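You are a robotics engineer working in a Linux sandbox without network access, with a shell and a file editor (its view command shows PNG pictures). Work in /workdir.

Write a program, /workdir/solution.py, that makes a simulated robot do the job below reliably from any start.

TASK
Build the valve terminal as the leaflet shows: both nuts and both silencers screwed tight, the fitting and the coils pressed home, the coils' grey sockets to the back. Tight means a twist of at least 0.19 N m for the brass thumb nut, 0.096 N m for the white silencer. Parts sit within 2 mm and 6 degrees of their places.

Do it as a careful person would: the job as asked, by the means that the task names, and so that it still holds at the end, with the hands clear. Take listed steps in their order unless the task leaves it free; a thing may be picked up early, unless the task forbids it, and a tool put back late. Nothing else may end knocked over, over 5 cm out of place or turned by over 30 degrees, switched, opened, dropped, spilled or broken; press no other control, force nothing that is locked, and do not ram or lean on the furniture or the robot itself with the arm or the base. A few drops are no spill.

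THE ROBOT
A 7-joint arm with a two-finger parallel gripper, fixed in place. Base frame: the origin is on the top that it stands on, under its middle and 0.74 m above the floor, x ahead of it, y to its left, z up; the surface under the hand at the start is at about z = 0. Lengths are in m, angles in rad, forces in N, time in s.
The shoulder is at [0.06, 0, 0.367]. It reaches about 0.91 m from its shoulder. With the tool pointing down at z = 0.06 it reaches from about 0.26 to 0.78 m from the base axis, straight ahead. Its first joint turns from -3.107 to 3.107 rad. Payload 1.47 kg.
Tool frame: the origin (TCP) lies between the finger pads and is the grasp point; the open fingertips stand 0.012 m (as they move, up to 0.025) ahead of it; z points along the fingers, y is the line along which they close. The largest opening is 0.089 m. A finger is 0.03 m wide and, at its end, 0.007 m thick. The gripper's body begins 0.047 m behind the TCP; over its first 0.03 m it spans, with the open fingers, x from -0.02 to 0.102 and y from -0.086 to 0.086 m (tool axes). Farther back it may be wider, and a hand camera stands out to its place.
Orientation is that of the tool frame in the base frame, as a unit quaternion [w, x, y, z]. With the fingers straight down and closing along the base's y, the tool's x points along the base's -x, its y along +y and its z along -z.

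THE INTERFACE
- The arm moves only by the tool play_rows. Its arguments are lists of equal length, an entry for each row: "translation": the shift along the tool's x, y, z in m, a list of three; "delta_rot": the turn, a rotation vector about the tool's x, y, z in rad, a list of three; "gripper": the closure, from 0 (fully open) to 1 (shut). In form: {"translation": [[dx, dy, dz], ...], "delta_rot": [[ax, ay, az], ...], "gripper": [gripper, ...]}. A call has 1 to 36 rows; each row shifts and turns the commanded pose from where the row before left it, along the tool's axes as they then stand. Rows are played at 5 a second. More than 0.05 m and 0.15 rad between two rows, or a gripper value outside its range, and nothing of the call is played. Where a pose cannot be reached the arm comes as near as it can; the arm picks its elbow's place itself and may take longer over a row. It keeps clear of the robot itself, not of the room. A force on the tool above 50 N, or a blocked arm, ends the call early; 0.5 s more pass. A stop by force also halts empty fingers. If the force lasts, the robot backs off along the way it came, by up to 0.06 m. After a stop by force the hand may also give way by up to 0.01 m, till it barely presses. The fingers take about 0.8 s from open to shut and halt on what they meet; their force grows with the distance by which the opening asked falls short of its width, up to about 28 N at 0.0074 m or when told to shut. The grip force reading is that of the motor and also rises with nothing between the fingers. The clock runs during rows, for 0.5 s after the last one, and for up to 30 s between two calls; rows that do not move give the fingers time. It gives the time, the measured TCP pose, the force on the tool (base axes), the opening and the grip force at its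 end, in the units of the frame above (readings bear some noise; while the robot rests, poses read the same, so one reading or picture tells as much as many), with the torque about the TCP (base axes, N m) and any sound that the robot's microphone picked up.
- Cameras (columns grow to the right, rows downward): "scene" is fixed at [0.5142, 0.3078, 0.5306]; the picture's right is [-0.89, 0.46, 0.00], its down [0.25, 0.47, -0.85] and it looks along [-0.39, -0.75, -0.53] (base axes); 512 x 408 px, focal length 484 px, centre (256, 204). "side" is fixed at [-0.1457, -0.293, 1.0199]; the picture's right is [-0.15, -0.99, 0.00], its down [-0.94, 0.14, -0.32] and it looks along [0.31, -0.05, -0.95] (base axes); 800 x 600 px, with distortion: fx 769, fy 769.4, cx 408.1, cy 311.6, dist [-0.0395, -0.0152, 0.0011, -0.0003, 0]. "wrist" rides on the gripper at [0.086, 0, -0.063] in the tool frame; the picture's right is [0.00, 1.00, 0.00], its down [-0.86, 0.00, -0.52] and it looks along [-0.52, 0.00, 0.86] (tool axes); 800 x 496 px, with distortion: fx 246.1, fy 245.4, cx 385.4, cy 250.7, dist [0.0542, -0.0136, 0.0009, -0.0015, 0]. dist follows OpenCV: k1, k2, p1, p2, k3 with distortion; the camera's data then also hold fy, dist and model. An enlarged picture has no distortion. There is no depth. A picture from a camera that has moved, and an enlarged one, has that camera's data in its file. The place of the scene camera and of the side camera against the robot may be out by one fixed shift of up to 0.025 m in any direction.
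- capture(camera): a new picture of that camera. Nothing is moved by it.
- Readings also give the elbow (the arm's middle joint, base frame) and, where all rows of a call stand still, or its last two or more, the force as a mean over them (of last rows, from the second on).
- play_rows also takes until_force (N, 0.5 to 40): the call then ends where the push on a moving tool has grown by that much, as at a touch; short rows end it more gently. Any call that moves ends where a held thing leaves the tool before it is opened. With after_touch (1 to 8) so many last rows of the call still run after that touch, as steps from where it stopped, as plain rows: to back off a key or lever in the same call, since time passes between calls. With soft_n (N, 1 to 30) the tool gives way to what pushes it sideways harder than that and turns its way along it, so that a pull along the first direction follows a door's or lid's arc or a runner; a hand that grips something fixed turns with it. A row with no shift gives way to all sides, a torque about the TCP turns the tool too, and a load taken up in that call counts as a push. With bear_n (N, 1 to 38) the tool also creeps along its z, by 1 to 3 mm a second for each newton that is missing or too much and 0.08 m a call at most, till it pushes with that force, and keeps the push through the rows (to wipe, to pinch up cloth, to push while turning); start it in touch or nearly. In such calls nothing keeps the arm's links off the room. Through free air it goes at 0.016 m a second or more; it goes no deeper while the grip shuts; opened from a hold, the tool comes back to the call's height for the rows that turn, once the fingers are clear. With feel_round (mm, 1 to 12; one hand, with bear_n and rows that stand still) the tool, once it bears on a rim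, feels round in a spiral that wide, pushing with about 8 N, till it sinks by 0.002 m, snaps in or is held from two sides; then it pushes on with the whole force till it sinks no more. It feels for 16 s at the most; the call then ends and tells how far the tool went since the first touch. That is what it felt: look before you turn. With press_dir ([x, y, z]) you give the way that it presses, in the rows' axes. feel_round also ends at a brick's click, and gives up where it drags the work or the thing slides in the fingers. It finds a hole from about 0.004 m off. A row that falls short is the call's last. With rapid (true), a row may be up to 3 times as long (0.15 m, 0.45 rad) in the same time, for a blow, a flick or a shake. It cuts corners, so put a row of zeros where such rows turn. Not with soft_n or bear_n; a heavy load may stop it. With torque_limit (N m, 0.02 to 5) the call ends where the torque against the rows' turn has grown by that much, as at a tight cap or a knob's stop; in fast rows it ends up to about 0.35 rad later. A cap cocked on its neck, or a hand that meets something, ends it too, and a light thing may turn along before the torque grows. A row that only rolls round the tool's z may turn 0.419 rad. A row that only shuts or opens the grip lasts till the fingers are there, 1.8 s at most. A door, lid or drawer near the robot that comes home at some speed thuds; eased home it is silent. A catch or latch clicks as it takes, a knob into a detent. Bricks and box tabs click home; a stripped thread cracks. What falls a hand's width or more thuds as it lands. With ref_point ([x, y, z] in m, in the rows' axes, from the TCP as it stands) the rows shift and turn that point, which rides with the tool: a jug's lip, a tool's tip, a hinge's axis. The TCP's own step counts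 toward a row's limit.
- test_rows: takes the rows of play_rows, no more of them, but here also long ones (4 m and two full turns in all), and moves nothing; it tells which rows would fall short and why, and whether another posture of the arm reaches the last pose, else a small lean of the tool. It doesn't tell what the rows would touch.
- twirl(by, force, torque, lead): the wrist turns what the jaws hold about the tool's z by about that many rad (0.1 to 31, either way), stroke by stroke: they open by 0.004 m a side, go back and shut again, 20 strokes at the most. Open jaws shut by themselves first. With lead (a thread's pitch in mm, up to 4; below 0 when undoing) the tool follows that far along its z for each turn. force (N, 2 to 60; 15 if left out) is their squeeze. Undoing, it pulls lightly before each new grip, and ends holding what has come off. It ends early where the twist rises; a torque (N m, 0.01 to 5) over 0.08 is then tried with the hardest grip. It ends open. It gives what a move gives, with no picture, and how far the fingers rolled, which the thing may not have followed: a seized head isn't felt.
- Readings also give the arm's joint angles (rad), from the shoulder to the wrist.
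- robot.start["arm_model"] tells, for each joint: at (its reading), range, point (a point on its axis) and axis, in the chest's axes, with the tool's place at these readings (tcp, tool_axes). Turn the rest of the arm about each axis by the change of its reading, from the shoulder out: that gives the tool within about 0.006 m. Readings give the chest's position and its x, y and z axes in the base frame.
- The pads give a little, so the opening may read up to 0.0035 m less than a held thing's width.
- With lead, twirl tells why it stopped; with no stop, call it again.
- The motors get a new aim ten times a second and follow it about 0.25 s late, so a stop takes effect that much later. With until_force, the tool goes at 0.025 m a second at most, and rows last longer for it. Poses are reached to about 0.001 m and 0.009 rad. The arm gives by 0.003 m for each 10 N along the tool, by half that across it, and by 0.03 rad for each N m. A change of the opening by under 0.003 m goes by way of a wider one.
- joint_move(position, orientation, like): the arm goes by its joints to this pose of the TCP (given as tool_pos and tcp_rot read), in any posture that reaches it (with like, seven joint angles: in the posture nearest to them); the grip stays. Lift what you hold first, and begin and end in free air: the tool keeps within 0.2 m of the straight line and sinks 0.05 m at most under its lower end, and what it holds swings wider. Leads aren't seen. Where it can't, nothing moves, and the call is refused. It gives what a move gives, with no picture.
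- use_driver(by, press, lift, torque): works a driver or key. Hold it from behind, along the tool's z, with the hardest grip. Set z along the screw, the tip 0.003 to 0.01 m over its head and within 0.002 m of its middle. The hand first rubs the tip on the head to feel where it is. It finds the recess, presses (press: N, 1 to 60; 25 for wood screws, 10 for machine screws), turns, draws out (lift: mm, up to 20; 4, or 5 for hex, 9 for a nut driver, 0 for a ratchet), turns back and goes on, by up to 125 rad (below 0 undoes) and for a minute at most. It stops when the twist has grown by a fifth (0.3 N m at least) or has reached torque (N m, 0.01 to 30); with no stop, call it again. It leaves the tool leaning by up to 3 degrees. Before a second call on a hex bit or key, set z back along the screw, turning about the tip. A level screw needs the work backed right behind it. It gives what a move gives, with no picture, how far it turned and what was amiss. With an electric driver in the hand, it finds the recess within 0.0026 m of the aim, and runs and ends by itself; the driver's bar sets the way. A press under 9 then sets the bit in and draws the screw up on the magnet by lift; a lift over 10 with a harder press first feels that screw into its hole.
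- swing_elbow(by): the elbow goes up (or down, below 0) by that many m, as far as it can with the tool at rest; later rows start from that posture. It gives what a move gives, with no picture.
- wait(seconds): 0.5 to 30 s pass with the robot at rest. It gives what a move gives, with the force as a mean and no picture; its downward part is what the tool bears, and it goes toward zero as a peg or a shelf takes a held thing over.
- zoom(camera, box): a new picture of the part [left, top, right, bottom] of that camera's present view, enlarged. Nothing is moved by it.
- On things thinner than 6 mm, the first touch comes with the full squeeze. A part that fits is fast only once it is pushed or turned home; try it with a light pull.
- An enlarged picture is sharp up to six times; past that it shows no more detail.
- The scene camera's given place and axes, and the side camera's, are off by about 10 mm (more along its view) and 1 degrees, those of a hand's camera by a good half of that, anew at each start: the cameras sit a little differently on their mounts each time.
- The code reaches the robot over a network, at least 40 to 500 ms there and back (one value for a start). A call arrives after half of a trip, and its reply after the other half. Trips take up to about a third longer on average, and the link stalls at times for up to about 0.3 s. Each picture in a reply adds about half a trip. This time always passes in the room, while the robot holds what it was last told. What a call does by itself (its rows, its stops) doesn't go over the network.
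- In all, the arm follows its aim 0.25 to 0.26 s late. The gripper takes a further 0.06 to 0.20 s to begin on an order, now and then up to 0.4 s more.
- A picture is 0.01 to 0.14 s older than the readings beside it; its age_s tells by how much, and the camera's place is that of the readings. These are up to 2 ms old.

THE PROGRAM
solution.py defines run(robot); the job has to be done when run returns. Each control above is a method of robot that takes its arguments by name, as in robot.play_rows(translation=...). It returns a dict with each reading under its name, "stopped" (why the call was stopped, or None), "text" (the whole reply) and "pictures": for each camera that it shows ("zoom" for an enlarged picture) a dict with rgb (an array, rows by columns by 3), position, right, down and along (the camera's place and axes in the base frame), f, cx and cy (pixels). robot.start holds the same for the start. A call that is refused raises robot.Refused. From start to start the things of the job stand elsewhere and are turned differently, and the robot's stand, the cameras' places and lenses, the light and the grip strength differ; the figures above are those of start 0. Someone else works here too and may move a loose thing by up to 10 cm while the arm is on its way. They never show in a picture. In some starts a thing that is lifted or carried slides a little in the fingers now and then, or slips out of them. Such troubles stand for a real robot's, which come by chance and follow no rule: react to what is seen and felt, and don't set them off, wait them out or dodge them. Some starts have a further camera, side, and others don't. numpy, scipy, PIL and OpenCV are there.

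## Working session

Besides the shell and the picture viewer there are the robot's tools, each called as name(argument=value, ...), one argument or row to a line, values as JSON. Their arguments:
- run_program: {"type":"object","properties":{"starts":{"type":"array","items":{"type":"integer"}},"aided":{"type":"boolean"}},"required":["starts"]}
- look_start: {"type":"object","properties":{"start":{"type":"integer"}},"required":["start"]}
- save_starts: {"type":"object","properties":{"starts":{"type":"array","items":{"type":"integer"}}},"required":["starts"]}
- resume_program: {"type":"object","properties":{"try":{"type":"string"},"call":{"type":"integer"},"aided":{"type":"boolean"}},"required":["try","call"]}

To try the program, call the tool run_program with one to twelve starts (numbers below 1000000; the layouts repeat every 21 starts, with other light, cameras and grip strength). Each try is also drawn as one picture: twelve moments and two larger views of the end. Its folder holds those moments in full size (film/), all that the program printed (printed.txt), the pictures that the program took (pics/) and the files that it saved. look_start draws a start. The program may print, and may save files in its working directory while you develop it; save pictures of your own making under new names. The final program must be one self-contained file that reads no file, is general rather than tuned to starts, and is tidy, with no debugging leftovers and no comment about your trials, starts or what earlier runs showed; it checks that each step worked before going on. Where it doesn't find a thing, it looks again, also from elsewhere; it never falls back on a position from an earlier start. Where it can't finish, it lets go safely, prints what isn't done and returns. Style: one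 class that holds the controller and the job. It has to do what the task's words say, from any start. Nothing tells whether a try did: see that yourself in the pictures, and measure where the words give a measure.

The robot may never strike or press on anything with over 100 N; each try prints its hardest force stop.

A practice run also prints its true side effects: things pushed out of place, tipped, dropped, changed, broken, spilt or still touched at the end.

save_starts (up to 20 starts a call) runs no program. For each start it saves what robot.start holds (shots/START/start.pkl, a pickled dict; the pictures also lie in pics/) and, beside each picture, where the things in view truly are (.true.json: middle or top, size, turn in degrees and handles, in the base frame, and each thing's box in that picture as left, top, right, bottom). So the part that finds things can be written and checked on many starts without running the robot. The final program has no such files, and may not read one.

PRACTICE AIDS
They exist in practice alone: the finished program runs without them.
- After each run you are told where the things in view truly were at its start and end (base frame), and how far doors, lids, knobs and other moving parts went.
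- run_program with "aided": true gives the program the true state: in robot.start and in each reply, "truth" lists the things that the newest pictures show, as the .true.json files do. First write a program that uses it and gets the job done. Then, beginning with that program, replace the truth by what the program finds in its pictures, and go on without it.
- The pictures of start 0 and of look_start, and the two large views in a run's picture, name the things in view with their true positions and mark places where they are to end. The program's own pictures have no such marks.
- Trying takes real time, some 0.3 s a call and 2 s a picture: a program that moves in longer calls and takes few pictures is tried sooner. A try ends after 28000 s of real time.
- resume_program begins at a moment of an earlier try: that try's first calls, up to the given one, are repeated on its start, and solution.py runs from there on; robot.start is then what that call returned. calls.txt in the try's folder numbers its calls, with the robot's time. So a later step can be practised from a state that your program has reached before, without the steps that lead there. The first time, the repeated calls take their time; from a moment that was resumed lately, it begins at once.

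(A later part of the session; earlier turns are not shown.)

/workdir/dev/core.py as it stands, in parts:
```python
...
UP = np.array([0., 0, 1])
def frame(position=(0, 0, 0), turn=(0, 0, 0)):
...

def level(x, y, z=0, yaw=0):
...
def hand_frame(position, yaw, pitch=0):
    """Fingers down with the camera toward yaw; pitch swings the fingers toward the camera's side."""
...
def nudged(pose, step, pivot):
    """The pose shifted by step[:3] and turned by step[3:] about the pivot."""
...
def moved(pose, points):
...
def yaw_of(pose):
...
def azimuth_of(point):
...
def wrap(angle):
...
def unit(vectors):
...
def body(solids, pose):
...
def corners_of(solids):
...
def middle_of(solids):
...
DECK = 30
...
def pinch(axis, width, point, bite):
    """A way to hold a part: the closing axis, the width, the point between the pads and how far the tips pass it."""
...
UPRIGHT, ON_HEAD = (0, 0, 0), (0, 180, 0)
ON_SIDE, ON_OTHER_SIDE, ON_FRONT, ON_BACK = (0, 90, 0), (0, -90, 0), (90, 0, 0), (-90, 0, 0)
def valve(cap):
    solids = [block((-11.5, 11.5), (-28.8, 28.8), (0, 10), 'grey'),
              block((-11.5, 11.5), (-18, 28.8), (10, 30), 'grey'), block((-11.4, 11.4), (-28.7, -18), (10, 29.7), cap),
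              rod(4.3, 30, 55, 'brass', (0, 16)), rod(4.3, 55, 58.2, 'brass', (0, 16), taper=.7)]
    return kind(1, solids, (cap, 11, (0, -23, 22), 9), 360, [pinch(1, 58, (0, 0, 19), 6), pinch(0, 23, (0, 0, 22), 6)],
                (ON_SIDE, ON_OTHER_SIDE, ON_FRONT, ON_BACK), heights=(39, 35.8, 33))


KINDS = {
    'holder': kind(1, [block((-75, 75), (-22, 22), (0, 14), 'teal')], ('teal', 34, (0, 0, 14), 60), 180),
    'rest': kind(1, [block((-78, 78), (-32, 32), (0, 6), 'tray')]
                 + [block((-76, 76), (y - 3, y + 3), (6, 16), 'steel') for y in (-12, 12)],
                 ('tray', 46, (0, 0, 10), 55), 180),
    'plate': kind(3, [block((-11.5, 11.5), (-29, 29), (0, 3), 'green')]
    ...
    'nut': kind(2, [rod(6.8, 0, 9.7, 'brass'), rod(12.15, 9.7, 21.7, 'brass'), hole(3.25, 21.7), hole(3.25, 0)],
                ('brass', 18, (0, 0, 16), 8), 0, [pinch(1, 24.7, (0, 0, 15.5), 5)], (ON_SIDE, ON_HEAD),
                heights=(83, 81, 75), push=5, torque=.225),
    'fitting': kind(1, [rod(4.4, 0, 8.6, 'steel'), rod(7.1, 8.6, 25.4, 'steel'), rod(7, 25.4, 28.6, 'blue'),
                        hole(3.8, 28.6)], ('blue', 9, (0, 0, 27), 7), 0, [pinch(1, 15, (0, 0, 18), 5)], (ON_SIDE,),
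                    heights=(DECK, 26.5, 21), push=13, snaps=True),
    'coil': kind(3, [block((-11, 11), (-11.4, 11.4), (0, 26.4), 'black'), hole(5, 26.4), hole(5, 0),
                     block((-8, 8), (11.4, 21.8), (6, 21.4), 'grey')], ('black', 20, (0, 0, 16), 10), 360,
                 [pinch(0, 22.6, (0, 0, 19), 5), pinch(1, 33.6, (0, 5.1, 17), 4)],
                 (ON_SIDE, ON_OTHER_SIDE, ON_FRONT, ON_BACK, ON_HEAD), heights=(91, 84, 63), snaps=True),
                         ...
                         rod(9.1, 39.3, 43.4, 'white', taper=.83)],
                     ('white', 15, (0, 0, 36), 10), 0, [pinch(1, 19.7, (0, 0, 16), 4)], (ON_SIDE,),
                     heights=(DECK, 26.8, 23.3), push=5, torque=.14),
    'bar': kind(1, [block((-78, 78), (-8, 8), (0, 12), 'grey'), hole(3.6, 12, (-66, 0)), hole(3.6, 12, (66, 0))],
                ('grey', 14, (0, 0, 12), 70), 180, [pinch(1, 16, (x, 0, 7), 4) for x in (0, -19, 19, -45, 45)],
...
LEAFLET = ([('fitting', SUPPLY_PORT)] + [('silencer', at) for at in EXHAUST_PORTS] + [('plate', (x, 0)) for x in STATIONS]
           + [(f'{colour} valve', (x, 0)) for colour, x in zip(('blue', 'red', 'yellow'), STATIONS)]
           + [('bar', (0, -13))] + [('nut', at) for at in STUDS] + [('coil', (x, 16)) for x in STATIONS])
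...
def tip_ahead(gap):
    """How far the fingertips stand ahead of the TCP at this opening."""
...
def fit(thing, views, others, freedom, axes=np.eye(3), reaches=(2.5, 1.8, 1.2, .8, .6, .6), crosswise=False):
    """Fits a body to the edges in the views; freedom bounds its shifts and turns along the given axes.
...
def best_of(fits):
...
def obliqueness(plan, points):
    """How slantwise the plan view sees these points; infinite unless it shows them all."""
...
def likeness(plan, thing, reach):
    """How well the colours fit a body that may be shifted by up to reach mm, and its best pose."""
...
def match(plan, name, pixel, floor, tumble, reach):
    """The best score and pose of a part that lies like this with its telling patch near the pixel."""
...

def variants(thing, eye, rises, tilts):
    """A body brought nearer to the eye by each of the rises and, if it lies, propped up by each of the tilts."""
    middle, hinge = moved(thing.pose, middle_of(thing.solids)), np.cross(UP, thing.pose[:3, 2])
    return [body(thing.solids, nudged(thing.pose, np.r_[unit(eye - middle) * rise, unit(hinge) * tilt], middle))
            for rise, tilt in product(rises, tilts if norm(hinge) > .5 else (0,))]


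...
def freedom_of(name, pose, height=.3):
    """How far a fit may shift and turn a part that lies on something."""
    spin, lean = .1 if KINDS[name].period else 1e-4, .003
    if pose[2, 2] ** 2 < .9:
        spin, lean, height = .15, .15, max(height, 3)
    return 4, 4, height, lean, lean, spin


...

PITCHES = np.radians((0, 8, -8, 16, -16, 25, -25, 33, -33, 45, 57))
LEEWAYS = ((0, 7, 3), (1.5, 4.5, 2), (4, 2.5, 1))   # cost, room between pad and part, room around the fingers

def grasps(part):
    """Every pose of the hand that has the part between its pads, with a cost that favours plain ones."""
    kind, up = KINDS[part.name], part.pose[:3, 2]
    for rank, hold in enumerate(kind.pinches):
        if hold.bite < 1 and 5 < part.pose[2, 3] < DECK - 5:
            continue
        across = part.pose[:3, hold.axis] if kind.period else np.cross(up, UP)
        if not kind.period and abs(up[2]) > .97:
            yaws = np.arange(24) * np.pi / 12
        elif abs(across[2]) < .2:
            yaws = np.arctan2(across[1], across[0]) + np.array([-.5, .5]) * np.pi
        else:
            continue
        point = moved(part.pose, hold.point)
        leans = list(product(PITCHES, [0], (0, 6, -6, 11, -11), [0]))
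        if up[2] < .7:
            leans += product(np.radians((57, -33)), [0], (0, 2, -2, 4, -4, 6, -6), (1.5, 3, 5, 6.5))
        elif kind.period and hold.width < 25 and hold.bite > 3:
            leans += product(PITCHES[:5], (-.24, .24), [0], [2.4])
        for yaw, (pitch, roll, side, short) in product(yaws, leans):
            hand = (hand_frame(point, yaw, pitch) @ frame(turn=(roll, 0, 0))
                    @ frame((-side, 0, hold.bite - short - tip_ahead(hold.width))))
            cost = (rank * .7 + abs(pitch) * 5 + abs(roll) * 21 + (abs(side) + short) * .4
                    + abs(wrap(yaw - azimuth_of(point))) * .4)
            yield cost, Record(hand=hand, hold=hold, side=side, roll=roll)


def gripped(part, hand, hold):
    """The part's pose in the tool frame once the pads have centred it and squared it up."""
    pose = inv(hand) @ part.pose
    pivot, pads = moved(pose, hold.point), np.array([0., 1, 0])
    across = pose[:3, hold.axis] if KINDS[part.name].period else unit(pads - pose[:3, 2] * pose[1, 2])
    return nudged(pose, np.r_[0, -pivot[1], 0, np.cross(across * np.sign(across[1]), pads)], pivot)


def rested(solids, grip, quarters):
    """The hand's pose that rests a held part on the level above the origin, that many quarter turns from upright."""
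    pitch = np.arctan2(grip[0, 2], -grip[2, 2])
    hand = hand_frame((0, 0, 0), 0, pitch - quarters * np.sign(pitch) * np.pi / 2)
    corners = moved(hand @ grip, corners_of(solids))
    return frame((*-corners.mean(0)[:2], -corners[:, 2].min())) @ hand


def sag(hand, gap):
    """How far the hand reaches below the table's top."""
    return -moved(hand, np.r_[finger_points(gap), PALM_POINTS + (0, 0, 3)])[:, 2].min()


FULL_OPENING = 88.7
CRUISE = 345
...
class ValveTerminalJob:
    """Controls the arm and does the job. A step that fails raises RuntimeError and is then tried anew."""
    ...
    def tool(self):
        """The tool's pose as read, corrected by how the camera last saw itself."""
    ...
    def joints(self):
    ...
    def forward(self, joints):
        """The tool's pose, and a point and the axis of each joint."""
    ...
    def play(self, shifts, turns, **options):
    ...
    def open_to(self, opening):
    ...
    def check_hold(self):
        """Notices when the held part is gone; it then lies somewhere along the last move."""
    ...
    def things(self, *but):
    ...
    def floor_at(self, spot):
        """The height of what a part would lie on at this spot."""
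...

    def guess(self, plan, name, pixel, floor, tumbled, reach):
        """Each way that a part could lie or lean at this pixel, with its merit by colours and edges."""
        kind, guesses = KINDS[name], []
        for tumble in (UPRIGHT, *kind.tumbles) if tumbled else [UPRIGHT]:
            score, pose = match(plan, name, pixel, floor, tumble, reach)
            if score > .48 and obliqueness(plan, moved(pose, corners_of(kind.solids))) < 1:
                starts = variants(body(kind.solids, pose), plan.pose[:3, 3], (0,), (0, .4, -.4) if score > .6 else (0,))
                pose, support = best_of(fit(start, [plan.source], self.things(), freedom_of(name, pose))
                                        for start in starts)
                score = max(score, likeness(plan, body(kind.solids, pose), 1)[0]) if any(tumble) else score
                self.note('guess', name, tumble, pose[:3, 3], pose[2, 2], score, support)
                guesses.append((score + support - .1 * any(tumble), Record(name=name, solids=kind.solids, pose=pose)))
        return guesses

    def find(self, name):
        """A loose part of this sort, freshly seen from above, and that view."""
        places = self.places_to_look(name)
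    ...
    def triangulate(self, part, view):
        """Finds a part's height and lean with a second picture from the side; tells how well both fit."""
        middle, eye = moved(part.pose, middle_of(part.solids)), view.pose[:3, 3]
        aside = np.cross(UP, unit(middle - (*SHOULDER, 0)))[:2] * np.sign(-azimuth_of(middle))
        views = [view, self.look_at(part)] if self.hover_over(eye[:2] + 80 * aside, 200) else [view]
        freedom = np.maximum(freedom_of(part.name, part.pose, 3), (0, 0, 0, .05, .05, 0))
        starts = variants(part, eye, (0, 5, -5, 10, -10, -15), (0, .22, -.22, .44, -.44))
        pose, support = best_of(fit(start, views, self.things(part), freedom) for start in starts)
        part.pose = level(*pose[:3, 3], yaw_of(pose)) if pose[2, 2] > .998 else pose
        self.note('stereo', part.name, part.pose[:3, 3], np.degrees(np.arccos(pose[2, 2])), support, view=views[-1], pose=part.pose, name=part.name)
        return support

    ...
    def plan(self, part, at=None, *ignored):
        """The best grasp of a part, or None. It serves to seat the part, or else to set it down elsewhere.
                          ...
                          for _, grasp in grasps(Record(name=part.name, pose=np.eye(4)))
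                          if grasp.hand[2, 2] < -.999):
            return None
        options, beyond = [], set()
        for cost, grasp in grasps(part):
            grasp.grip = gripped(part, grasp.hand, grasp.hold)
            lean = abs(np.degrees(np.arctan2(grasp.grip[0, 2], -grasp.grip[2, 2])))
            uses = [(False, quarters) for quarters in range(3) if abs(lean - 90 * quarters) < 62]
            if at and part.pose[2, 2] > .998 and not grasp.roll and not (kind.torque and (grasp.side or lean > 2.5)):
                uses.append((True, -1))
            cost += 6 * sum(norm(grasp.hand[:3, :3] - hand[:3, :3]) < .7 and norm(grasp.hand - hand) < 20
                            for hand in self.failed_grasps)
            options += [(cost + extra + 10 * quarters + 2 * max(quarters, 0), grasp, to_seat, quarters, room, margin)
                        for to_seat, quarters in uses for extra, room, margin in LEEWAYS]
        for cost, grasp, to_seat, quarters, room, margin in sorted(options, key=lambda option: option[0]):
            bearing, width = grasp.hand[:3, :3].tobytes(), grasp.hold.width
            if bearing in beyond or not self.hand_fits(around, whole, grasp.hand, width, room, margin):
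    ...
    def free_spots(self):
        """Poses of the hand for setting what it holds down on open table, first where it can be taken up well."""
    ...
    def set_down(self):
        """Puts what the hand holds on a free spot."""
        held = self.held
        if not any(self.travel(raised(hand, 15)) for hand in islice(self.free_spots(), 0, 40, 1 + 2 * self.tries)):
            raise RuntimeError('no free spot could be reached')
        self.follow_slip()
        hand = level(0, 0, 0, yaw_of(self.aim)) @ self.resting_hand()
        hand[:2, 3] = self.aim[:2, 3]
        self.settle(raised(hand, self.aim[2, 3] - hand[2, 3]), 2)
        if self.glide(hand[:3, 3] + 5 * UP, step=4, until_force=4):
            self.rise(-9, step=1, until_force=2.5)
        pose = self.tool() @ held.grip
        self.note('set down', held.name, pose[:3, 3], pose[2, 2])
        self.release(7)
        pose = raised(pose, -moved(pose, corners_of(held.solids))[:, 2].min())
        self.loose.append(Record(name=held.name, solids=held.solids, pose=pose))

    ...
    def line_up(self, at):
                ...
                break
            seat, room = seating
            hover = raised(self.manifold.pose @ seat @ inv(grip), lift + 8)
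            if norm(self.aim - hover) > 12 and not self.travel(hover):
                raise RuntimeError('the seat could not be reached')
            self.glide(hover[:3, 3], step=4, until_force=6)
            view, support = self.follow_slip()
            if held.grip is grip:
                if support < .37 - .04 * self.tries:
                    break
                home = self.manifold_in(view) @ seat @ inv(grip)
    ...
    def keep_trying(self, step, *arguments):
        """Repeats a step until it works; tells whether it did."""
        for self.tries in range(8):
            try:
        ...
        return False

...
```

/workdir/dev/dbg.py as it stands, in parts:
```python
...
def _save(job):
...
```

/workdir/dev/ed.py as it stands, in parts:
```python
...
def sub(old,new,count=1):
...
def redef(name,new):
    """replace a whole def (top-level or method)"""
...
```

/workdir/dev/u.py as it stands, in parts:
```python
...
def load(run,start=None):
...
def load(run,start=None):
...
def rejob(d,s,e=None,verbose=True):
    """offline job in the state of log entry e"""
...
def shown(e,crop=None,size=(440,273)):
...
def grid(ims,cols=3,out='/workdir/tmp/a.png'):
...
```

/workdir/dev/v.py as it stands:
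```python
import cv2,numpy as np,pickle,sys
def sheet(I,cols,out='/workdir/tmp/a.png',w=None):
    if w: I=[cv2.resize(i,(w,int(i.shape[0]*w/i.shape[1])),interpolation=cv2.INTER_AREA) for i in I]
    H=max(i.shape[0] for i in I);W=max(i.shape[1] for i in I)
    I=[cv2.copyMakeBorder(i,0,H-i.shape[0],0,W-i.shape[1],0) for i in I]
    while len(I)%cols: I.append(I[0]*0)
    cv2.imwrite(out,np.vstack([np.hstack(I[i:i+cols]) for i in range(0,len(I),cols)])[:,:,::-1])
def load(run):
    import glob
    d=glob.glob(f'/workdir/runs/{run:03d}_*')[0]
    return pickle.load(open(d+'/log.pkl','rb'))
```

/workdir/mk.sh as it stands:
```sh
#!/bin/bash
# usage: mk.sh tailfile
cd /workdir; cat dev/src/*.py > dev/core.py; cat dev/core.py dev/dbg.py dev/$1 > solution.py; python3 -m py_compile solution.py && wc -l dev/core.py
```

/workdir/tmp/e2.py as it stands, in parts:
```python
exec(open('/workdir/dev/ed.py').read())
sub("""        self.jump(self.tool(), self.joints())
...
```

```bash
cd /workdir; cat > tmp/e3.py <<'E'
exec(open('/workdir/dev/ed.py').read())
redef('variants','''
def variants(part, eye, rises, tilts):
    """A part brought nearer to the eye by each of the rises, both as it is and propped up by each of the tilts."""
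    middle, axes = moved(part.pose, middle_of(part.solids)), part.pose[:3, :3].T
    hinges = axes[np.argsort(np.abs(axes[:, 2]))[:2]]
    if not KINDS[part.name].period and axes[2, 2] ** 2 < .75:
        hinges = [unit(np.cross(UP, axes[2]))]
    turns = [np.zeros(3)] + [hinge * tilt * side for hinge, tilt, side in product(hinges, tilts, (1, -1))]
    return [body(part.solids, nudged(part.pose, np.r_[unit(eye - middle) * rise, turn], middle))
            for rise, turn in product(rises, turns)]
''')
redef('guess','''
    def guess(self, plan, name, pixel, floor, tumbled, reach):
        """Each way that a part could lie or lean at this pixel, with its merit by colours and edges."""
        kind, guesses = KINDS[name], []
        for tumble in (UPRIGHT, *kind.tumbles) if tumbled else [UPRIGHT]:
            score, pose = match(plan, name, pixel, floor, tumble, reach)
            if score > .48 and obliqueness(plan, moved(pose, corners_of(kind.solids))) < 1:
                part = Record(name=name, solids=kind.solids, pose=pose)
                starts = variants(part, plan.pose[:3, 3], [0], [.35] if tumbled and score > .55 else [])
                part.pose, support = best_of(fit(start, [plan.source], self.things(), freedom_of(name, start.pose))
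                                             for start in starts)
                score = max(score, likeness(plan, part, 1)[0]) if tumbled else score
                self.note('guess', name, tumble, part.pose[:3, 3], part.pose[2, 2], score, support)
                guesses.append((score + support - .1 * (part.pose[2, 2] < .99), part))
        return guesses
''')
sub("    if pose[2, 2] ** 2 < .9:\n        spin, lean","    if pose[2, 2] ** 2 < .996:\n        spin, lean")
sub("""        starts = variants(part, eye, (0, 5, -5, 10, -10, -15), (0, .22, -.22, .44, -.44))
        pose, support = best_of(fit(start, views, self.things(part), freedom) for start in starts)
        part.pose = level(*pose[:3, 3], yaw_of(pose)) if pose[2, 2] > .998 else pose
""","""        for rises, tilts in (((0, 5, -5, 10, -10, -15), (.22, .44)), ((0, 3, -3), [.15])):
            pose, support = best_of(fit(start, views, self.things(part), freedom)
                                    for start in variants(part, eye, rises, tilts))
            part.pose = level(*pose[:3, 3], yaw_of(pose)) if pose[2, 2] > .998 else pose
        lowest = min(moved(part.pose, corners_of(part.solids)), key=lambda corner: corner[2])
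        afloat = min(lowest[2], lowest[2] - self.floor_at(lowest), key=abs)
        if abs(afloat) < (6 if pose[2, 2] < .998 else 2):
            part.pose = frame((middle - eye) * afloat / (eye - middle)[2]) @ part.pose
""")
# grasps
redef('grasps','''
def grasps(part):
    """Every pose of the hand that has the part between its pads, with a cost that favours plain ones."""
    kind, up = KINDS[part.name], part.pose[:3, 2]
    for rank, hold in enumerate(kind.pinches):
        if hold.bite < 1 and 5 < part.pose[2, 3] < DECK - 5 and up[2] > .998:
            continue
        across = part.pose[:3, hold.axis] if kind.period or hold.axis == 2 else unit(np.cross(up, UP))
        if abs(across[2]) > .72:
            continue
        if not kind.period and abs(up[2]) > .97:
            bearings = [(yaw, 0) for yaw in np.arange(24) * np.pi / 12]
        else:
            slope = np.arcsin(across[2]) * (abs(across[2]) > .12)
            bearings = [(np.arctan2(across[1], across[0]) + side * np.pi / 2, -side * slope) for side in (-1, 1)]
        point = moved(part.pose, hold.point)
        leans = list(product(PITCHES, [0], (0, 6, -6, 11, -11), [0]))
        if hold.axis == 2:
            leans = product(PITCHES[:7], [0], (0, 6, -6, 11, -11), (0, 2.5))
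        elif up[2] < .7:
            leans += product(np.radians((57, -33)), [0], (0, 2, -2, 4, -4, 6, -6), (1.5, 3, 5, 6.5))
        elif kind.period and hold.width < 25 and hold.bite > 3:
            leans += product(PITCHES[:5], (-.24, .24), [0], [2.4])
        for (yaw, slope), (pitch, roll, side, short) in product(bearings, leans):
            hand = (hand_frame(point, yaw) @ frame(turn=(slope, 0, 0)) @ frame(turn=(0, pitch, 0))
                    @ frame(turn=(roll, 0, 0)) @ frame((-side, 0, hold.bite - short - tip_ahead(hold.width))))
            cost = (rank * .7 + (abs(pitch) + abs(slope)) * 5 + abs(roll) * 21 + (abs(side) + short) * .4
                    + abs(wrap(yaw - azimuth_of(point))) * .4)
            yield cost, Record(hand=hand, hold=hold, side=side, roll=roll)
''')
sub("""    across = pose[:3, hold.axis] if KINDS[part.name].period else unit(pads - pose[:3, 2] * pose[1, 2])
""","""    faced = KINDS[part.name].period or hold.axis == 2
    across = pose[:3, hold.axis] if faced else unit(pads - pose[:3, 2] * pose[1, 2])
""")
redef('rested','''
def rested(solids, grip, quarters):
    """The hand's pose that rests a held part on the level above the origin, that many quarter turns from upright.

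    A part that is held end to end can only be laid down.
    """
    pitch = np.arctan2(grip[0, 2], -grip[2, 2])
    pitch -= quarters * np.sign(pitch) * np.pi / 2
    if quarters == END_TO_END:
        pitch = wrap(4 * np.arctan2(grip[0, 0], -grip[2, 0])) / 4
    hand = hand_frame((0, 0, 0), 0, pitch)
    corners = moved(hand @ grip, corners_of(solids))
    return frame((*-corners.mean(0)[:2], -corners[:, 2].min())) @ hand
''')
sub("""PITCHES = np""","""END_TO_END = 3   # counts as that many quarter turns from upright
PITCHES = np""")
sub("""            if at and part.pose[2, 2] > .998 and not grasp.roll""","""            if grasp.hold.axis == 2:
                uses = [(False, END_TO_END)]
            if at and part.pose[2, 2] > .998 and not grasp.roll""")
sub("""    return kind(1, solids, (cap, 11, (0, -23, 22), 9), 360, [pinch(1, 58, (0, 0, 19), 6), pinch(0, 23, (0, 0, 22), 6)],
""","""    return kind(1, solids, (cap, 11, (0, -23, 22), 9), 360,
                [pinch(1, 58, (0, 0, 19), 6), pinch(0, 23, (0, 0, 22), 6), pinch(2, 30, (0, -9, 15), 4)],
""")
sub("""('brass', 18, (0, 0, 16), 8), 0, [pinch(1, 24.7, (0, 0, 15.5), 5)], (ON_SIDE, ON_HEAD),
                heights=(83, 81, 75)""","""('brass', 18, (0, 0, 16), 8), 0, [pinch(1, 24.7, (0, 0, 15.5), 5), pinch(2, 21.3, (0, 0, 10.7), 5)],
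                (ON_SIDE, ON_HEAD), heights=(83, 81, 75)""")
sub("""0, [pinch(1, 15, (0, 0, 18), 5)], (ON_SIDE,),
                    heights""","""0,
                    [pinch(1, 15, (0, 0, 18), 5), pinch(2, 28.5, (0, 0, 14.3), 4)], (ON_SIDE,),
                    heights""")
sub("""pinch(1, 33.6, (0, 5.1, 17), 4)],""","""pinch(1, 33.6, (0, 5.1, 17), 4), pinch(2, 26.3, (0, 0, 13.2), 4)],""")
sub("""('white', 15, (0, 0, 36), 10), 0, [pinch(1, 19.7, (0, 0, 16), 4)], (ON_SIDE,),
""","""('white', 15, (0, 0, 36), 10), 0,
                     [pinch(1, 19.7, (0, 0, 16), 4), pinch(2, 43.2, (0, 0, 21.6), 5)], (ON_SIDE,),
""")
sub("for self.tries in range(8):","for self.tries in range(14):")
sub("if support < .37 - .04 * self.tries:","if support < .37 - .03 * self.tries:")
sub("islice(self.free_spots(), 0, 40, 1 + 2 * self.tries)","islice(self.free_spots(), 0, 40, 1 + self.tries)")
E
python3 tmp/e3.py; cat > tmp/t1.py <<'E'
exec(open('/workdir/dev/u.py').read())
# roll sign check
P=frame((400,0,20),(.3,.4,.2)); part=Record(name='plate',solids=KINDS['plate'].solids,pose=P)
print(max(norm(np.cross(g.hand[:3,1],P[:3,g.hold.axis])) for c,g in grasps(part)))
def stereo(run,s,name,k):
    d=load(run,s); L=d['log']; i=[i for i,e in enumerate(L) if e['tag'][0]=='stereo' and e['name']==name][k]
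    e0=[e for e in L[:i] if e['tag'][0]=='inspect'][-1]; j=rejob(d,s,e0); part=min([p for p in j.loose if p.name==name],key=lambda p:norm(p.pose-e0['pose']))
    j.hover_over=lambda *a:True; j.look_at=lambda p:L[i]['view']; t=time.time(); j.triangulate(part,e0['view']); t1=time.time(); g=j.plan(part,(0,0) if name=='plate' else (104,6)); print(bool(g),round(t1-t,1),round(time.time()-t1,1))
    return [shown(dict(e0,pose=part.pose),crop=500),shown(dict(L[i],pose=part.pose),crop=500)]
ims=stereo(25,8,'plate',0)+stereo(25,17,'silencer',0)+stereo(25,0,'fitting',0)
grid(ims,3)
E
python3 tmp/t1.py
```

```text
1.4488835837920476e-16
stereo plate [665.76 281.12  10.6 ] 21.13 0.74
plan plate 4.23 0 pitch 0.0 roll 0 side -6 room 7 width 23
True 4.1 4.0
stereo silencer [413.89  46.08   9.78] 90.75 0.66
plan silencer 37.2 3 pitch 0.0 roll 0 side 0 room 7 width 43.2
True 2.7 3.1
stereo fitting [ -11.54 -506.47    7.94] 91.9 0.68
plan fitting 6.33 0 pitch -33.0 roll 0 side 2 room 7 width 15
True 2.2 2.2
```

```bash
cd /workdir; cat > dev/t_drop.py <<'E'
GROUPS = [('fitting', 'silencer', 'plate'), ('blue valve', 'red valve', 'yellow valve', 'bar'), ('nut', 'coil')]
class Clumsy(ValveTerminalJob):
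    """practice only: drops parts on purpose"""
    def setup(self):
        self.rng = np.random.default_rng(int(self.lens['rgb'].sum()) + SALT)
        self.group = GROUP if GROUP is not None else int(self.rng.integers(3)); self.left = 0; self.mode = None
    def drop(self, how):
        self.left -= 1; self.mode = None
        v = self.rng.normal(0, 7, 2) if how != 'hover' else self.rng.normal(0, 2.5, 2)
        self.opening = min(self.held.gap + 14, 88)
        row = self.aim[:3, :3].T @ np.r_[v, 0] / 1000
        self.note('DROP', how, self.held.name, (self.tool() @ self.held.grip)[:3, 3])
        self.play([row.tolist()] * 3, [[0, 0, 0]] * 3); self.aim = level(*3 * v) @ self.aim
        self.held.gap += 30; gap = self.held.gap - 30
        try: ValveTerminalJob.check_hold(self)
        finally: self.open_to(gap + 4)
    def pick(self, *a):
        super().pick(*a)
        self.mode = self.rng.choice(['lift', 'way', 'above', 'hover', 'hover']) if self.left and a[1].to_seat else None
    def jump(self, pose, joints):
        if self.held and self.mode == 'lift': self.drop('lift')
        far = norm((pose - self.aim)[:3, 3]) > 30
        if self.held and self.mode == 'way' and far:
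            q = self.joints() + (joints - self.joints()) * self.rng.uniform(.3, .95)
            super().jump(self.forward(q)[0], q); self.drop('way')
        return super().jump(pose, joints)
    def glide(self, place, **o):
        if self.held and self.mode in ('above', 'way') and o.get('until_force') == 6: self.drop('above')
        return super().glide(place, **o)
    def follow_slip(self):
        if self.mode == 'hover': self.drop('hover')
        return super().follow_slip()
    def build(self):
        self.setup(); out = []
        if not (self.keep_trying(self.locate_manifold) and self.keep_trying(self.survey)): return
        for name, at in LEAFLET:
            mine = name in GROUPS[self.group]
            if not mine and (name == 'silencer' or self.group == 0 or (self.group == 1 and name in GROUPS[2])): continue
            self.left = DROPS if mine else 0
            ok = self.keep_trying(self.mount_part, name, at)
            if mine or not ok: out.append(f'{name}:{"ok" if ok else "FAIL"}/{self.tries}')
            if not ok:
                self.keep_trying(self.let_go)
                if name not in ('fitting', 'silencer', 'nut', 'coil'): break
        _print(*out)
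_print = print
def print(*a, file=None):
    if file: _print(*a, file=file)
def run(robot):
    job = Clumsy(robot); t = time.time()
    try:
        job.build()
    except Exception:
        _print(traceback.format_exc()[-500:])
    finally:
        _save(job); _print('real', round(time.time() - t), 'cpu', round(time.process_time()))
GROUP, DROPS, SALT = None, 2, 0
E
./mk.sh t_drop.py
```

```text
1710 dev/core.py
```

run_program(
  starts=[9,10,13,15,18,1],
)

```text
start 9: the program ran to its end; ended at 1922 s after 604 calls; force stops 0; side effects: none; picture: runs/026_start9/film.png
truly, at the start (base frame, m): green seal plate middle [0.146, 0.307, 0.018], turned 0.0 degrees; blue valve middle [0.439, 0.1, 0.029], turned 146.0 degrees; green seal plate middle [0.2, 0.307, 0.018], turned 0.0 degrees; red valve middle [0.263, 0.124, 0.029], turned -8.0 degrees; green seal plate middle [0.254, 0.307, 0.018], turned 0.0 degrees; yellow valve middle [0.121, 0.429, 0.029], turned 90.0 degrees; clamp bar middle [0.395, 0.334, 0.006], turned -17.0 degrees; black solenoid coil middle [0.333, 0.258, 0.013], turned 161.0 degrees; black solenoid coil middle [0.707, 0.006, 0.013], turned -115.0 degrees; black solenoid coil middle [0.791, 0.359, 0.013], turned -32.0 degrees; brass thumb nut middle [0.431, 0.263, 0.011], turned -89.0 degrees; brass thumb nut middle [0.583, -0.042, 0.011], turned -120.0 degrees; white silencer middle [0.306, 0.054, 0.022], turned 85.0 degrees; white silencer middle [0.738, 0.306, 0.022], turned 147.0 degrees; blue supply fitting middle [0.7, 0.41, 0.014], turned 165.0 degrees; leaflet middle [0.428, 0.506, 0.133], turned 1.0 degrees
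truly, at the end (base frame, m): green seal plate middle [0.481, 0.2, 0.032], turned 1.0 degrees; blue valve middle [0.405, 0.2, 0.062], turned 0.0 degrees; green seal plate middle [0.443, 0.2, 0.032], turned 0.0 degrees; red valve middle [0.442, 0.2, 0.062], turned 0.0 degrees; green seal plate middle [0.405, 0.2, 0.032], turned 0.0 degrees; yellow valve middle [0.121, 0.429, 0.029], turned 90.0 degrees; clamp bar middle [0.395, 0.334, 0.006], turned -17.0 degrees; black solenoid coil middle [0.333, 0.258, 0.013], turned 161.0 degrees; black solenoid coil middle [0.707, 0.006, 0.013], turned -115.0 degrees; black solenoid coil middle [0.791, 0.359, 0.013], turned -32.0 degrees; brass thumb nut middle [0.431, 0.263, 0.011], turned -89.0 degrees; brass thumb nut middle [0.583, -0.042, 0.011], turned -120.0 degrees; white silencer middle [0.306, 0.054, 0.022], turned 85.0 degrees; white silencer middle [0.738, 0.306, 0.022], turned 147.0 degrees; blue supply fitting middle [0.375, 0.221, 0.035], turned -127.0 degrees; leaflet middle [-0.227, 0.494, 0.133], turned 0.0 degrees
blue valve:ok/2 red valve:FAIL/13
real 4454 cpu 1856

start 10: the program ran to its end; ended at 4688 s after 1032 calls; force stops 0; side effects: none; picture: runs/026_start10/film.png
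truly, at the start (base frame, m): green seal plate middle [0.272, 0.143, 0.018], turned -73.0 degrees; blue valve middle [0.275, 0.291, 0.029], turned -149.0 degrees; green seal plate middle [0.288, 0.091, 0.018], turned -73.0 degrees; red valve middle [0.252, -0.149, 0.029], turned -15.0 degrees; green seal plate middle [0.304, 0.039, 0.018], turned -73.0 degrees; yellow valve middle [0.341, -0.103, 0.029], turned 40.0 degrees; clamp bar middle [0.418, 0.125, 0.006], turned 132.0 degrees; black solenoid coil middle [0.516, -0.027, 0.013], turned 73.0 degrees; black solenoid coil middle [0.646, -0.198, 0.013], turned -61.0 degrees; black solenoid coil middle [0.478, -0.277, 0.013], turned 111.0 degrees; brass thumb nut middle [0.809, -0.073, 0.011], turned 147.0 degrees; brass thumb nut middle [0.488, -0.363, 0.011], turned -154.0 degrees; white silencer middle [0.727, -0.368, 0.022], turned -36.0 degrees; white silencer middle [0.678, -0.093, 0.022], turned 177.0 degrees; blue supply fitting middle [0.645, -0.128, 0.014], turned 16.0 degrees; leaflet middle [0.656, 0.144, 0.133], turned -45.0 degrees
truly, at the end (base frame, m): green seal plate middle [0.481, -0.128, 0.032], turned 135.0 degrees; blue valve middle [0.427, -0.074, 0.062], turned -45.0 degrees; green seal plate middle [0.454, -0.1, 0.032], turned 135.0 degrees; red valve middle [0.252, -0.149, 0.029], turned -15.0 degrees; green seal plate middle [0.427, -0.074, 0.032], turned -45.0 degrees; yellow valve middle [0.341, -0.103, 0.029], turned 40.0 degrees; clamp bar middle [0.418, 0.125, 0.006], turned 132.0 degrees; black solenoid coil middle [0.516, -0.027, 0.013], turned 73.0 degrees; black solenoid coil middle [0.646, -0.198, 0.013], turned -61.0 degrees; black solenoid coil middle [0.478, -0.277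, 0.013], turned 111.0 degrees; brass thumb nut middle [0.809, -0.073, 0.011], turned 147.0 degrees; brass thumb nut middle [0.488, -0.363, 0.011], turned -154.0 degrees; white silencer middle [0.727, -0.368, 0.022], turned -36.0 degrees; white silencer middle [0.678, -0.093, 0.022], turned 177.0 degrees; blue supply fitting middle [0.421, -0.038, 0.035], turned 61.0 degrees; fitting holder middle [0.614, -0.302, 0.007], turned -45.0 degrees
blue valve:FAIL/13
real 9603 cpu 5061

start 13: the program ran to its end; ended at 3959 s after 1938 calls; force stops 0; side effects: none; picture: runs/026_start13/film.png
truly, at the start (base frame, m): green seal plate middle [0.26, -0.019, 0.018], turned -116.0 degrees; blue valve middle [0.408, -0.096, 0.029], turned -126.0 degrees; green seal plate middle [0.236, -0.068, 0.018], turned -116.0 degrees; red valve middle [0.334, -0.282, 0.029], turned 145.0 degrees; green seal plate middle [0.213, -0.116, 0.018], turned -116.0 degrees; yellow valve middle [0.354, 0.094, 0.029], turned 106.0 degrees; clamp bar middle [0.394, -0.311, 0.006], turned -83.0 degrees; black solenoid coil middle [0.305, -0.413, 0.013], turned 111.0 degrees; black solenoid coil middle [0.353, -0.495, 0.013], turned -14.0 degrees; black solenoid coil middle [0.306, -0.594, 0.013], turned -63.0 degrees; brass thumb nut middle [0.334, -0.368, 0.011], turned 91.0 degrees; brass thumb nut middle [0.403, -0.433, 0.011], turned 148.0 degrees; white silencer middle [0.081, -0.529, 0.022], turned 14.0 degrees; white silencer middle [0.287, -0.546, 0.022], turned -89.0 degrees; blue supply fitting middle [0.195, -0.718, 0.014], turned 119.0 degrees; leaflet middle [0.555, -0.343, 0.133], turned -90.0 degrees
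truly, at the end (base frame, m): green seal plate middle [0.25, -0.381, 0.032], turned 90.0 degrees; blue valve middle [0.25, -0.304, 0.062], turned -90.0 degrees; green seal plate middle [0.25, -0.342, 0.032], turned 90.0 degrees; red valve middle [0.25, -0.342, 0.062], turned -90.0 degrees; green seal plate middle [0.25, -0.304, 0.032], turned -91.0 degrees; yellow valve middle [0.25, -0.381, 0.062], turned -90.0 degrees; clamp bar middle [0.237, -0.343, 0.069], turned -90.0 degrees; black solenoid coil middle [0.382, -0.372, 0.012], turned -135.0 degrees; black solenoid coil middle [0.271, -0.304, 0.076], turned -85.0 degrees; black solenoid coil middle [0.271, -0.342, 0.077], turned -89.0 degrees; brass thumb nut middle [0.237, -0.277, 0.086], turned 10.0 degrees; brass thumb nut middle [0.237, -0.409, 0.086], turned 179.0 degrees; white silencer middle [0.081, -0.529, 0.022], turned 14.0 degrees; white silencer middle [0.287, -0.546, 0.022], turned -89.0 degrees; blue supply fitting middle [0.271, -0.275, 0.035], turned -174.0 degrees; leaflet middle [0.556, -0.343, 0.133], turned -90.0 degrees
nut:ok/2 nut:ok/2 coil:FAIL/13 coil:FAIL/13 coil:FAIL/13
real 3708 cpu 520

start 15: the program ran to its end; ended at 4577 s after 774 calls; force stops 0; side effects: none; picture: runs/026_start15/film.png
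truly, at the start (base frame, m): green seal plate middle [0.228, 0.194, 0.018], turned -56.0 degrees; blue valve middle [0.365, 0.082, 0.029], turned 131.0 degrees; green seal plate middle [0.258, 0.15, 0.018], turned -56.0 degrees; red valve middle [0.218, -0.184, 0.029], turned -163.0 degrees; green seal plate middle [0.288, 0.105, 0.018], turned -56.0 degrees; yellow valve middle [0.29, -0.144, 0.029], turned 174.0 degrees; clamp bar middle [0.483, -0.005, 0.006], turned 122.0 degrees; black solenoid coil middle [0.483, -0.135, 0.013], turned 45.0 degrees; black solenoid coil middle [0.411, -0.052, 0.013], turned 76.0 degrees; black solenoid coil middle [0.405, -0.423, 0.013], turned 114.0 degrees; brass thumb nut middle [0.301, -0.228, 0.011], turned -49.0 degrees; brass thumb nut middle [0.35, -0.292, 0.011], turned -7.0 degrees; white silencer middle [0.768, -0.182, 0.022], turned -58.0 degrees; white silencer middle [0.551, -0.211, 0.022], turned -42.0 degrees; blue supply fitting middle [0.574, -0.125, 0.014], turned -15.0 degrees; leaflet middle [0.568, 0.139, 0.133], turned -46.0 degrees
truly, at the end (base frame, m): green seal plate middle [0.411, -0.127, 0.032], turned 135.0 degrees; blue valve middle [0.357, -0.074, 0.062], turned -45.0 degrees; green seal plate middle [0.384, -0.101, 0.032], turned 135.0 degrees; red valve middle [0.218, -0.184, 0.029], turned -163.0 degrees; green seal plate middle [0.357, -0.073, 0.032], turned -45.0 degrees; yellow valve middle [0.29, -0.144, 0.029], turned 174.0 degrees; clamp bar middle [0.483, -0.005, 0.006], turned 122.0 degrees; black solenoid coil middle [0.483, -0.135, 0.013], turned 45.0 degrees; black solenoid coil middle [0.411, -0.052, 0.013], turned 76.0 degrees; black solenoid coil middle [0.405, -0.423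, 0.013], turned 114.0 degrees; brass thumb nut middle [0.301, -0.228, 0.011], turned -49.0 degrees; brass thumb nut middle [0.35, -0.292, 0.011], turned -7.0 degrees; white silencer middle [0.768, -0.182, 0.022], turned -58.0 degrees; white silencer middle [0.551, -0.211, 0.022], turned -42.0 degrees; blue supply fitting middle [0.35, -0.038, 0.035], turned 30.0 degrees; fitting holder middle [0.543, -0.302, 0.007], turned -45.0 degrees
blue valve:FAIL/13
real 9946 cpu 5362

start 18: the program ran to its end; ended at 1189 s after 649 calls; force stops 0; side effects: none; picture: runs/026_start18/film.png
truly, at the start (base frame, m): green seal plate middle [0.298, 0.227, 0.018], turned -47.0 degrees; blue valve middle [0.293, -0.052, 0.029], turned -168.0 degrees; green seal plate middle [0.334, 0.187, 0.018], turned -47.0 degrees; red valve middle [0.195, 0.113, 0.029], turned 133.0 degrees; green seal plate middle [0.371, 0.148, 0.018], turned -47.0 degrees; yellow valve middle [0.344, -0.135, 0.029], turned 96.0 degrees; clamp bar middle [0.466, -0.361, 0.006], turned -76.0 degrees; black solenoid coil middle [0.572, -0.012, 0.013], turned -163.0 degrees; black solenoid coil middle [0.599, -0.155, 0.013], turned 93.0 degrees; black solenoid coil middle [0.73, -0.304, 0.013], turned 103.0 degrees; brass thumb nut middle [0.306, 0.018, 0.011], turned -8.0 degrees; brass thumb nut middle [0.447, 0.004, 0.011], turned 152.0 degrees; white silencer middle [0.62, -0.053, 0.022], turned -158.0 degrees; white silencer middle [0.763, -0.133, 0.022], turned -118.0 degrees; blue supply fitting middle [0.661, -0.415, 0.014], turned 75.0 degrees; leaflet middle [0.645, 0.137, 0.133], turned -45.0 degrees
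truly, at the end (base frame, m): green seal plate middle [0.481, -0.127, 0.032], turned 135.0 degrees; blue valve middle [0.428, -0.074, 0.062], turned -45.0 degrees; green seal plate middle [0.455, -0.101, 0.032], turned -45.0 degrees; red valve middle [0.465, -0.038, 0.012], turned 160.0 degrees; green seal plate middle [0.427, -0.074, 0.032], turned -45.0 degrees; yellow valve middle [0.344, -0.149, 0.029], turned 127.0 degrees; clamp bar middle [0.466, -0.361, 0.006], turned -76.0 degrees; black solenoid coil middle [0.572, -0.012, 0.013], turned -163.0 degrees; black solenoid coil middle [0.599, -0.155, 0.013], turned 93.0 degrees; black solenoid coil middle [0.73, -0.304, 0.013], turned 103.0 degrees; brass thumb nut middle [0.306, 0.018, 0.011], turned -8.0 degrees; brass thumb nut middle [0.445, 0.004, 0.011], turned 147.0 degrees; white silencer middle [0.62, -0.053, 0.022], turned -158.0 degrees; white silencer middle [0.763, -0.133, 0.022], turned -118.0 degrees; blue supply fitting middle [0.421, -0.038, 0.035], turned 120.0 degrees; fitting holder middle [0.614, -0.302, 0.007], turned -45.0 degrees
blue valve:ok/2 red valve:FAIL/13
real 1350 cpu 359

start 1: the program ran to its end; ended at 4226 s after 910 calls; force stops 0; side effects: none; picture: runs/026_start1/film.png
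truly, at the start (base frame, m): green seal plate middle [0.252, 0.132, 0.018], turned -42.0 degrees; blue valve middle [0.351, 0.205, 0.029], turned -54.0 degrees; green seal plate middle [0.292, 0.096, 0.018], turned -42.0 degrees; red valve middle [0.249, -0.115, 0.029], turned -158.0 degrees; green seal plate middle [0.332, 0.06, 0.018], turned -42.0 degrees; yellow valve middle [0.443, -0.283, 0.029], turned 97.0 degrees; clamp bar middle [0.509, 0.01, 0.006], turned 166.0 degrees; black solenoid coil middle [0.691, -0.144, 0.013], turned -33.0 degrees; black solenoid coil middle [0.789, -0.318, 0.013], turned -31.0 degrees; black solenoid coil middle [0.7, -0.227, 0.013], turned 176.0 degrees; brass thumb nut middle [0.78, -0.207, 0.011], turned 23.0 degrees; brass thumb nut middle [0.469, -0.442, 0.011], turned -5.0 degrees; white silencer middle [0.611, -0.128, 0.022], turned 144.0 degrees; white silencer middle [0.51, -0.249, 0.022], turned 103.0 degrees; blue supply fitting middle [0.835, -0.276, 0.014], turned 49.0 degrees; seal rest middle [0.292, 0.096, 0.008], turned -42.0 degrees
truly, at the end (base frame, m): green seal plate middle [0.482, -0.128, 0.032], turned -45.0 degrees; blue valve middle [0.428, -0.074, 0.062], turned -45.0 degrees; green seal plate middle [0.454, -0.1, 0.032], turned -45.0 degrees; red valve middle [0.249, -0.115, 0.029], turned -158.0 degrees; green seal plate middle [0.427, -0.074, 0.032], turned -45.0 degrees; yellow valve middle [0.443, -0.283, 0.029], turned 97.0 degrees; clamp bar middle [0.509, 0.01, 0.006], turned 166.0 degrees; black solenoid coil middle [0.691, -0.144, 0.013], turned -33.0 degrees; black solenoid coil middle [0.789, -0.318, 0.013], turned -31.0 degrees; black solenoid coil middle [0.7, -0.227, 0.013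], turned 176.0 degrees; brass thumb nut middle [0.78, -0.207, 0.011], turned 23.0 degrees; brass thumb nut middle [0.469, -0.442, 0.011], turned -5.0 degrees; white silencer middle [0.611, -0.128, 0.022], turned 144.0 degrees; white silencer middle [0.51, -0.249, 0.022], turned 103.0 degrees; blue supply fitting middle [0.421, -0.038, 0.035], turned -41.0 degrees; fitting holder middle [0.614, -0.302, 0.007], turned -45.0 degrees
blue valve:FAIL/13
real 9227 cpu 4778
```

```bash
cd /workdir; for s in 9 10 15 1 18; do echo == $s; grep -E "DROP|TROUBLE|found|set down|stereo|plan " runs/026_start$s/trace.txt | sed -n '/DROP/,$p' | cut -c1-130 | awk '{k=$0; sub(/^\[[0-9]+\] /,"",k); if(k!=p)print; p=k}' | head -24; done
```

```text
== 9
[287] DROP above blue valve [405.6  200.06 102.22]
[292] TROUBLE the blue valve slipped out of the fingers 
[296] found blue valve 1.507 [429.43  28.25  12.46] -0.013
[306] stereo blue valve [428.44  27.88  11.52] 89.406 0.506
[306] plan blue valve 5.718 0 pitch -33.0 roll 0 side 2 room 7 width 58
[348] set down blue valve [497.15  39.71   0.04] 1.0
[356] plan blue valve -9.985 -1 pitch 0.0 roll 0 side 0 room 7 width 58
[371] DROP way blue valve [420.55 182.25 103.  ]
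[376] TROUBLE the blue valve slipped out of the fingers 
[378] found blue valve 1.331 [482.69 118.66   5.73] 0.223
[383] stereo blue valve [482.7  121.27  11.72] 88.006 0.598
[383] plan blue valve 4.99 0 pitch -33.0 roll 0 side 0 room 7 width 58
[425] set down blue valve [497.8   38.75   0.84] 1.0
[433] plan blue valve -9.986 -1 pitch 0.0 roll 0 side 0 room 7 width 58
[471] plan red valve -9.724 -1 pitch 0.0 roll 0 side 0 room 7 width 58
[493] DROP hover red valve [443.62 199.86  47.89]
[498] TROUBLE the red valve slipped out of the fingers 
[837] TROUBLE no red valve was found Traceback (most recent call last):
    raise LookupError(f'no {name} was found')
LookupError: no red valve was found
[1204] TROUBLE no red valve was found Traceback (most recent call last):
    raise LookupError(f'no {name} was found')
LookupError: no red valve was found
[1553] TROUBLE no red valve was found Traceback (most recent call last):
== 10
[289] DROP hover blue valve [427.37 -72.9   47.05]
[293] TROUBLE the blue valve slipped out of the fingers 
[605] TROUBLE no blue valve was found Traceback (most recent call last):
    raise LookupError(f'no {name} was found')
LookupError: no blue valve was found
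[941] TROUBLE no blue valve was found Traceback (most recent call last):
    raise LookupError(f'no {name} was found')
LookupError: no blue valve was found
[1292] TROUBLE no blue valve was found Traceback (most recent call last):
    raise LookupError(f'no {name} was found')
LookupError: no blue valve was found
[1641] TROUBLE no blue valve was found Traceback (most recent call last):
    raise LookupError(f'no {name} was found')
LookupError: no blue valve was found
[1957] TROUBLE no blue valve was found Traceback (most recent call last):
    raise LookupError(f'no {name} was found')
LookupError: no blue valve was found
[2289] TROUBLE no blue valve was found Traceback (most recent call last):
    raise LookupError(f'no {name} was found')
LookupError: no blue valve was found
[2654] TROUBLE no blue valve was found Traceback (most recent call last):
    raise LookupError(f'no {name} was found')
LookupError: no blue valve was found
[2990] TROUBLE no blue valve was found Traceback (most recent call last):
== 15
[293] DROP way blue valve [369.68  16.92 102.92]
[298] TROUBLE the blue valve slipped out of the fingers 
[301] found blue valve 1.899 [359.9   29.06   0.01] 1.0
[304] plan blue valve -9.806 -1 pitch 0.0 roll 0 side 0 room 7 width 58
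[329] DROP hover blue valve [356.1  -72.26  47.55]
[334] TROUBLE the blue valve slipped out of the fingers 
[682] TROUBLE no blue valve was found Traceback (most recent call last):
    raise LookupError(f'no {name} was found')
LookupError: no blue valve was found
[1048] TROUBLE no blue valve was found Traceback (most recent call last):
    raise LookupError(f'no {name} was found')
LookupError: no blue valve was found
[1374] TROUBLE no blue valve was found Traceback (most recent call last):
    raise LookupError(f'no {name} was found')
LookupError: no blue valve was found
[1736] TROUBLE no blue valve was found Traceback (most recent call last):
    raise LookupError(f'no {name} was found')
LookupError: no blue valve was found
[2066] TROUBLE no blue valve was found Traceback (most recent call last):
    raise LookupError(f'no {name} was found')
LookupError: no blue valve was found
[2413] TROUBLE no blue valve was found Traceback (most recent call last):
    raise LookupError(f'no {name} was found')
LookupError: no blue valve was found
== 1
[289] DROP hover blue valve [427.83 -74.    47.01]
[294] TROUBLE the blue valve slipped out of the fingers 
[561] TROUBLE no blue valve was found Traceback (most recent call last):
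    raise LookupError(f'no {name} was found')
LookupError: no blue valve was found
[844] TROUBLE no blue valve was found Traceback (most recent call last):
    raise LookupError(f'no {name} was found')
LookupError: no blue valve was found
[1140] TROUBLE no blue valve was found Traceback (most recent call last):
    raise LookupError(f'no {name} was found')
LookupError: no blue valve was found
[1438] TROUBLE no blue valve was found Traceback (most recent call last):
    raise LookupError(f'no {name} was found')
LookupError: no blue valve was found
[1735] TROUBLE no blue valve was found Traceback (most recent call last):
    raise LookupError(f'no {name} was found')
LookupError: no blue valve was found
[2053] TROUBLE no blue valve was found Traceback (most recent call last):
    raise LookupError(f'no {name} was found')
LookupError: no blue valve was found
[2388] TROUBLE no blue valve was found Traceback (most recent call last):
    raise LookupError(f'no {name} was found')
LookupError: no blue valve was found
[2693] TROUBLE no blue valve was found Traceback (most recent call last):
== 18
[262] DROP way blue valve [362.5  -63.26 110.29]
[266] TROUBLE the blue valve slipped out of the fingers 
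[268] found yellow valve 1.521 [ 342.34 -147.81   -0.04] 1.0
[417] found blue valve 1.523 [ 187.09 -153.27   -0.05] 1.0
[430] plan blue valve -9.174 -1 pitch -8.0 roll 0 side 0 room 7 width 58
[447] DROP lift blue valve [ 188.86 -152.41  102.01]
[451] TROUBLE the blue valve slipped out of the fingers 
[460] found blue valve 1.562 [ 209.   -132.43   26.64] 0.036
[466] stereo blue valve [ 208.65 -133.27   28.8 ] 89.022 0.576
[466] plan blue valve 4.086 0 pitch -33.0 roll 0 side 0 room 7 width 23
[489] refused [ 333.41 -258.34  130.73] [-0.3   0.5  -0.01  2.2  -0.85  1.27  2.75] it found no way there; nothing moved
[504] set down blue valve [ 320.58 -268.66   -0.78] 1.0
[515] plan blue valve -9.974 -1 pitch 0.0 roll 0 side 0 room 7 width 58
[551] plan red valve -4.113 -1 pitch -33.0 roll 0 side 6 room 7 width 58
[572] DROP way red valve [222.67  63.77  98.12]
[576] TROUBLE the red valve slipped out of the fingers 
[580] found red valve 1.417 [333.53  97.9   10.57] 0.021
[586] stereo red valve [333.86  97.73  12.05] 90.798 0.705
[586] plan red valve 5.766 0 pitch -33.0 roll 0 side 0 room 7 width 58
[630] set down red valve [492.57  65.34  -0.13] 1.0
[637] plan red valve -9.991 -1 pitch 0.0 roll 0 side 0 room 7 width 58
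[651] DROP lift red valve [492.18  64.59 109.38]
[655] TROUBLE the red valve slipped out of the fingers 
[658] found red valve 1.262 [491.76 -31.08  10.53] 0.053
```

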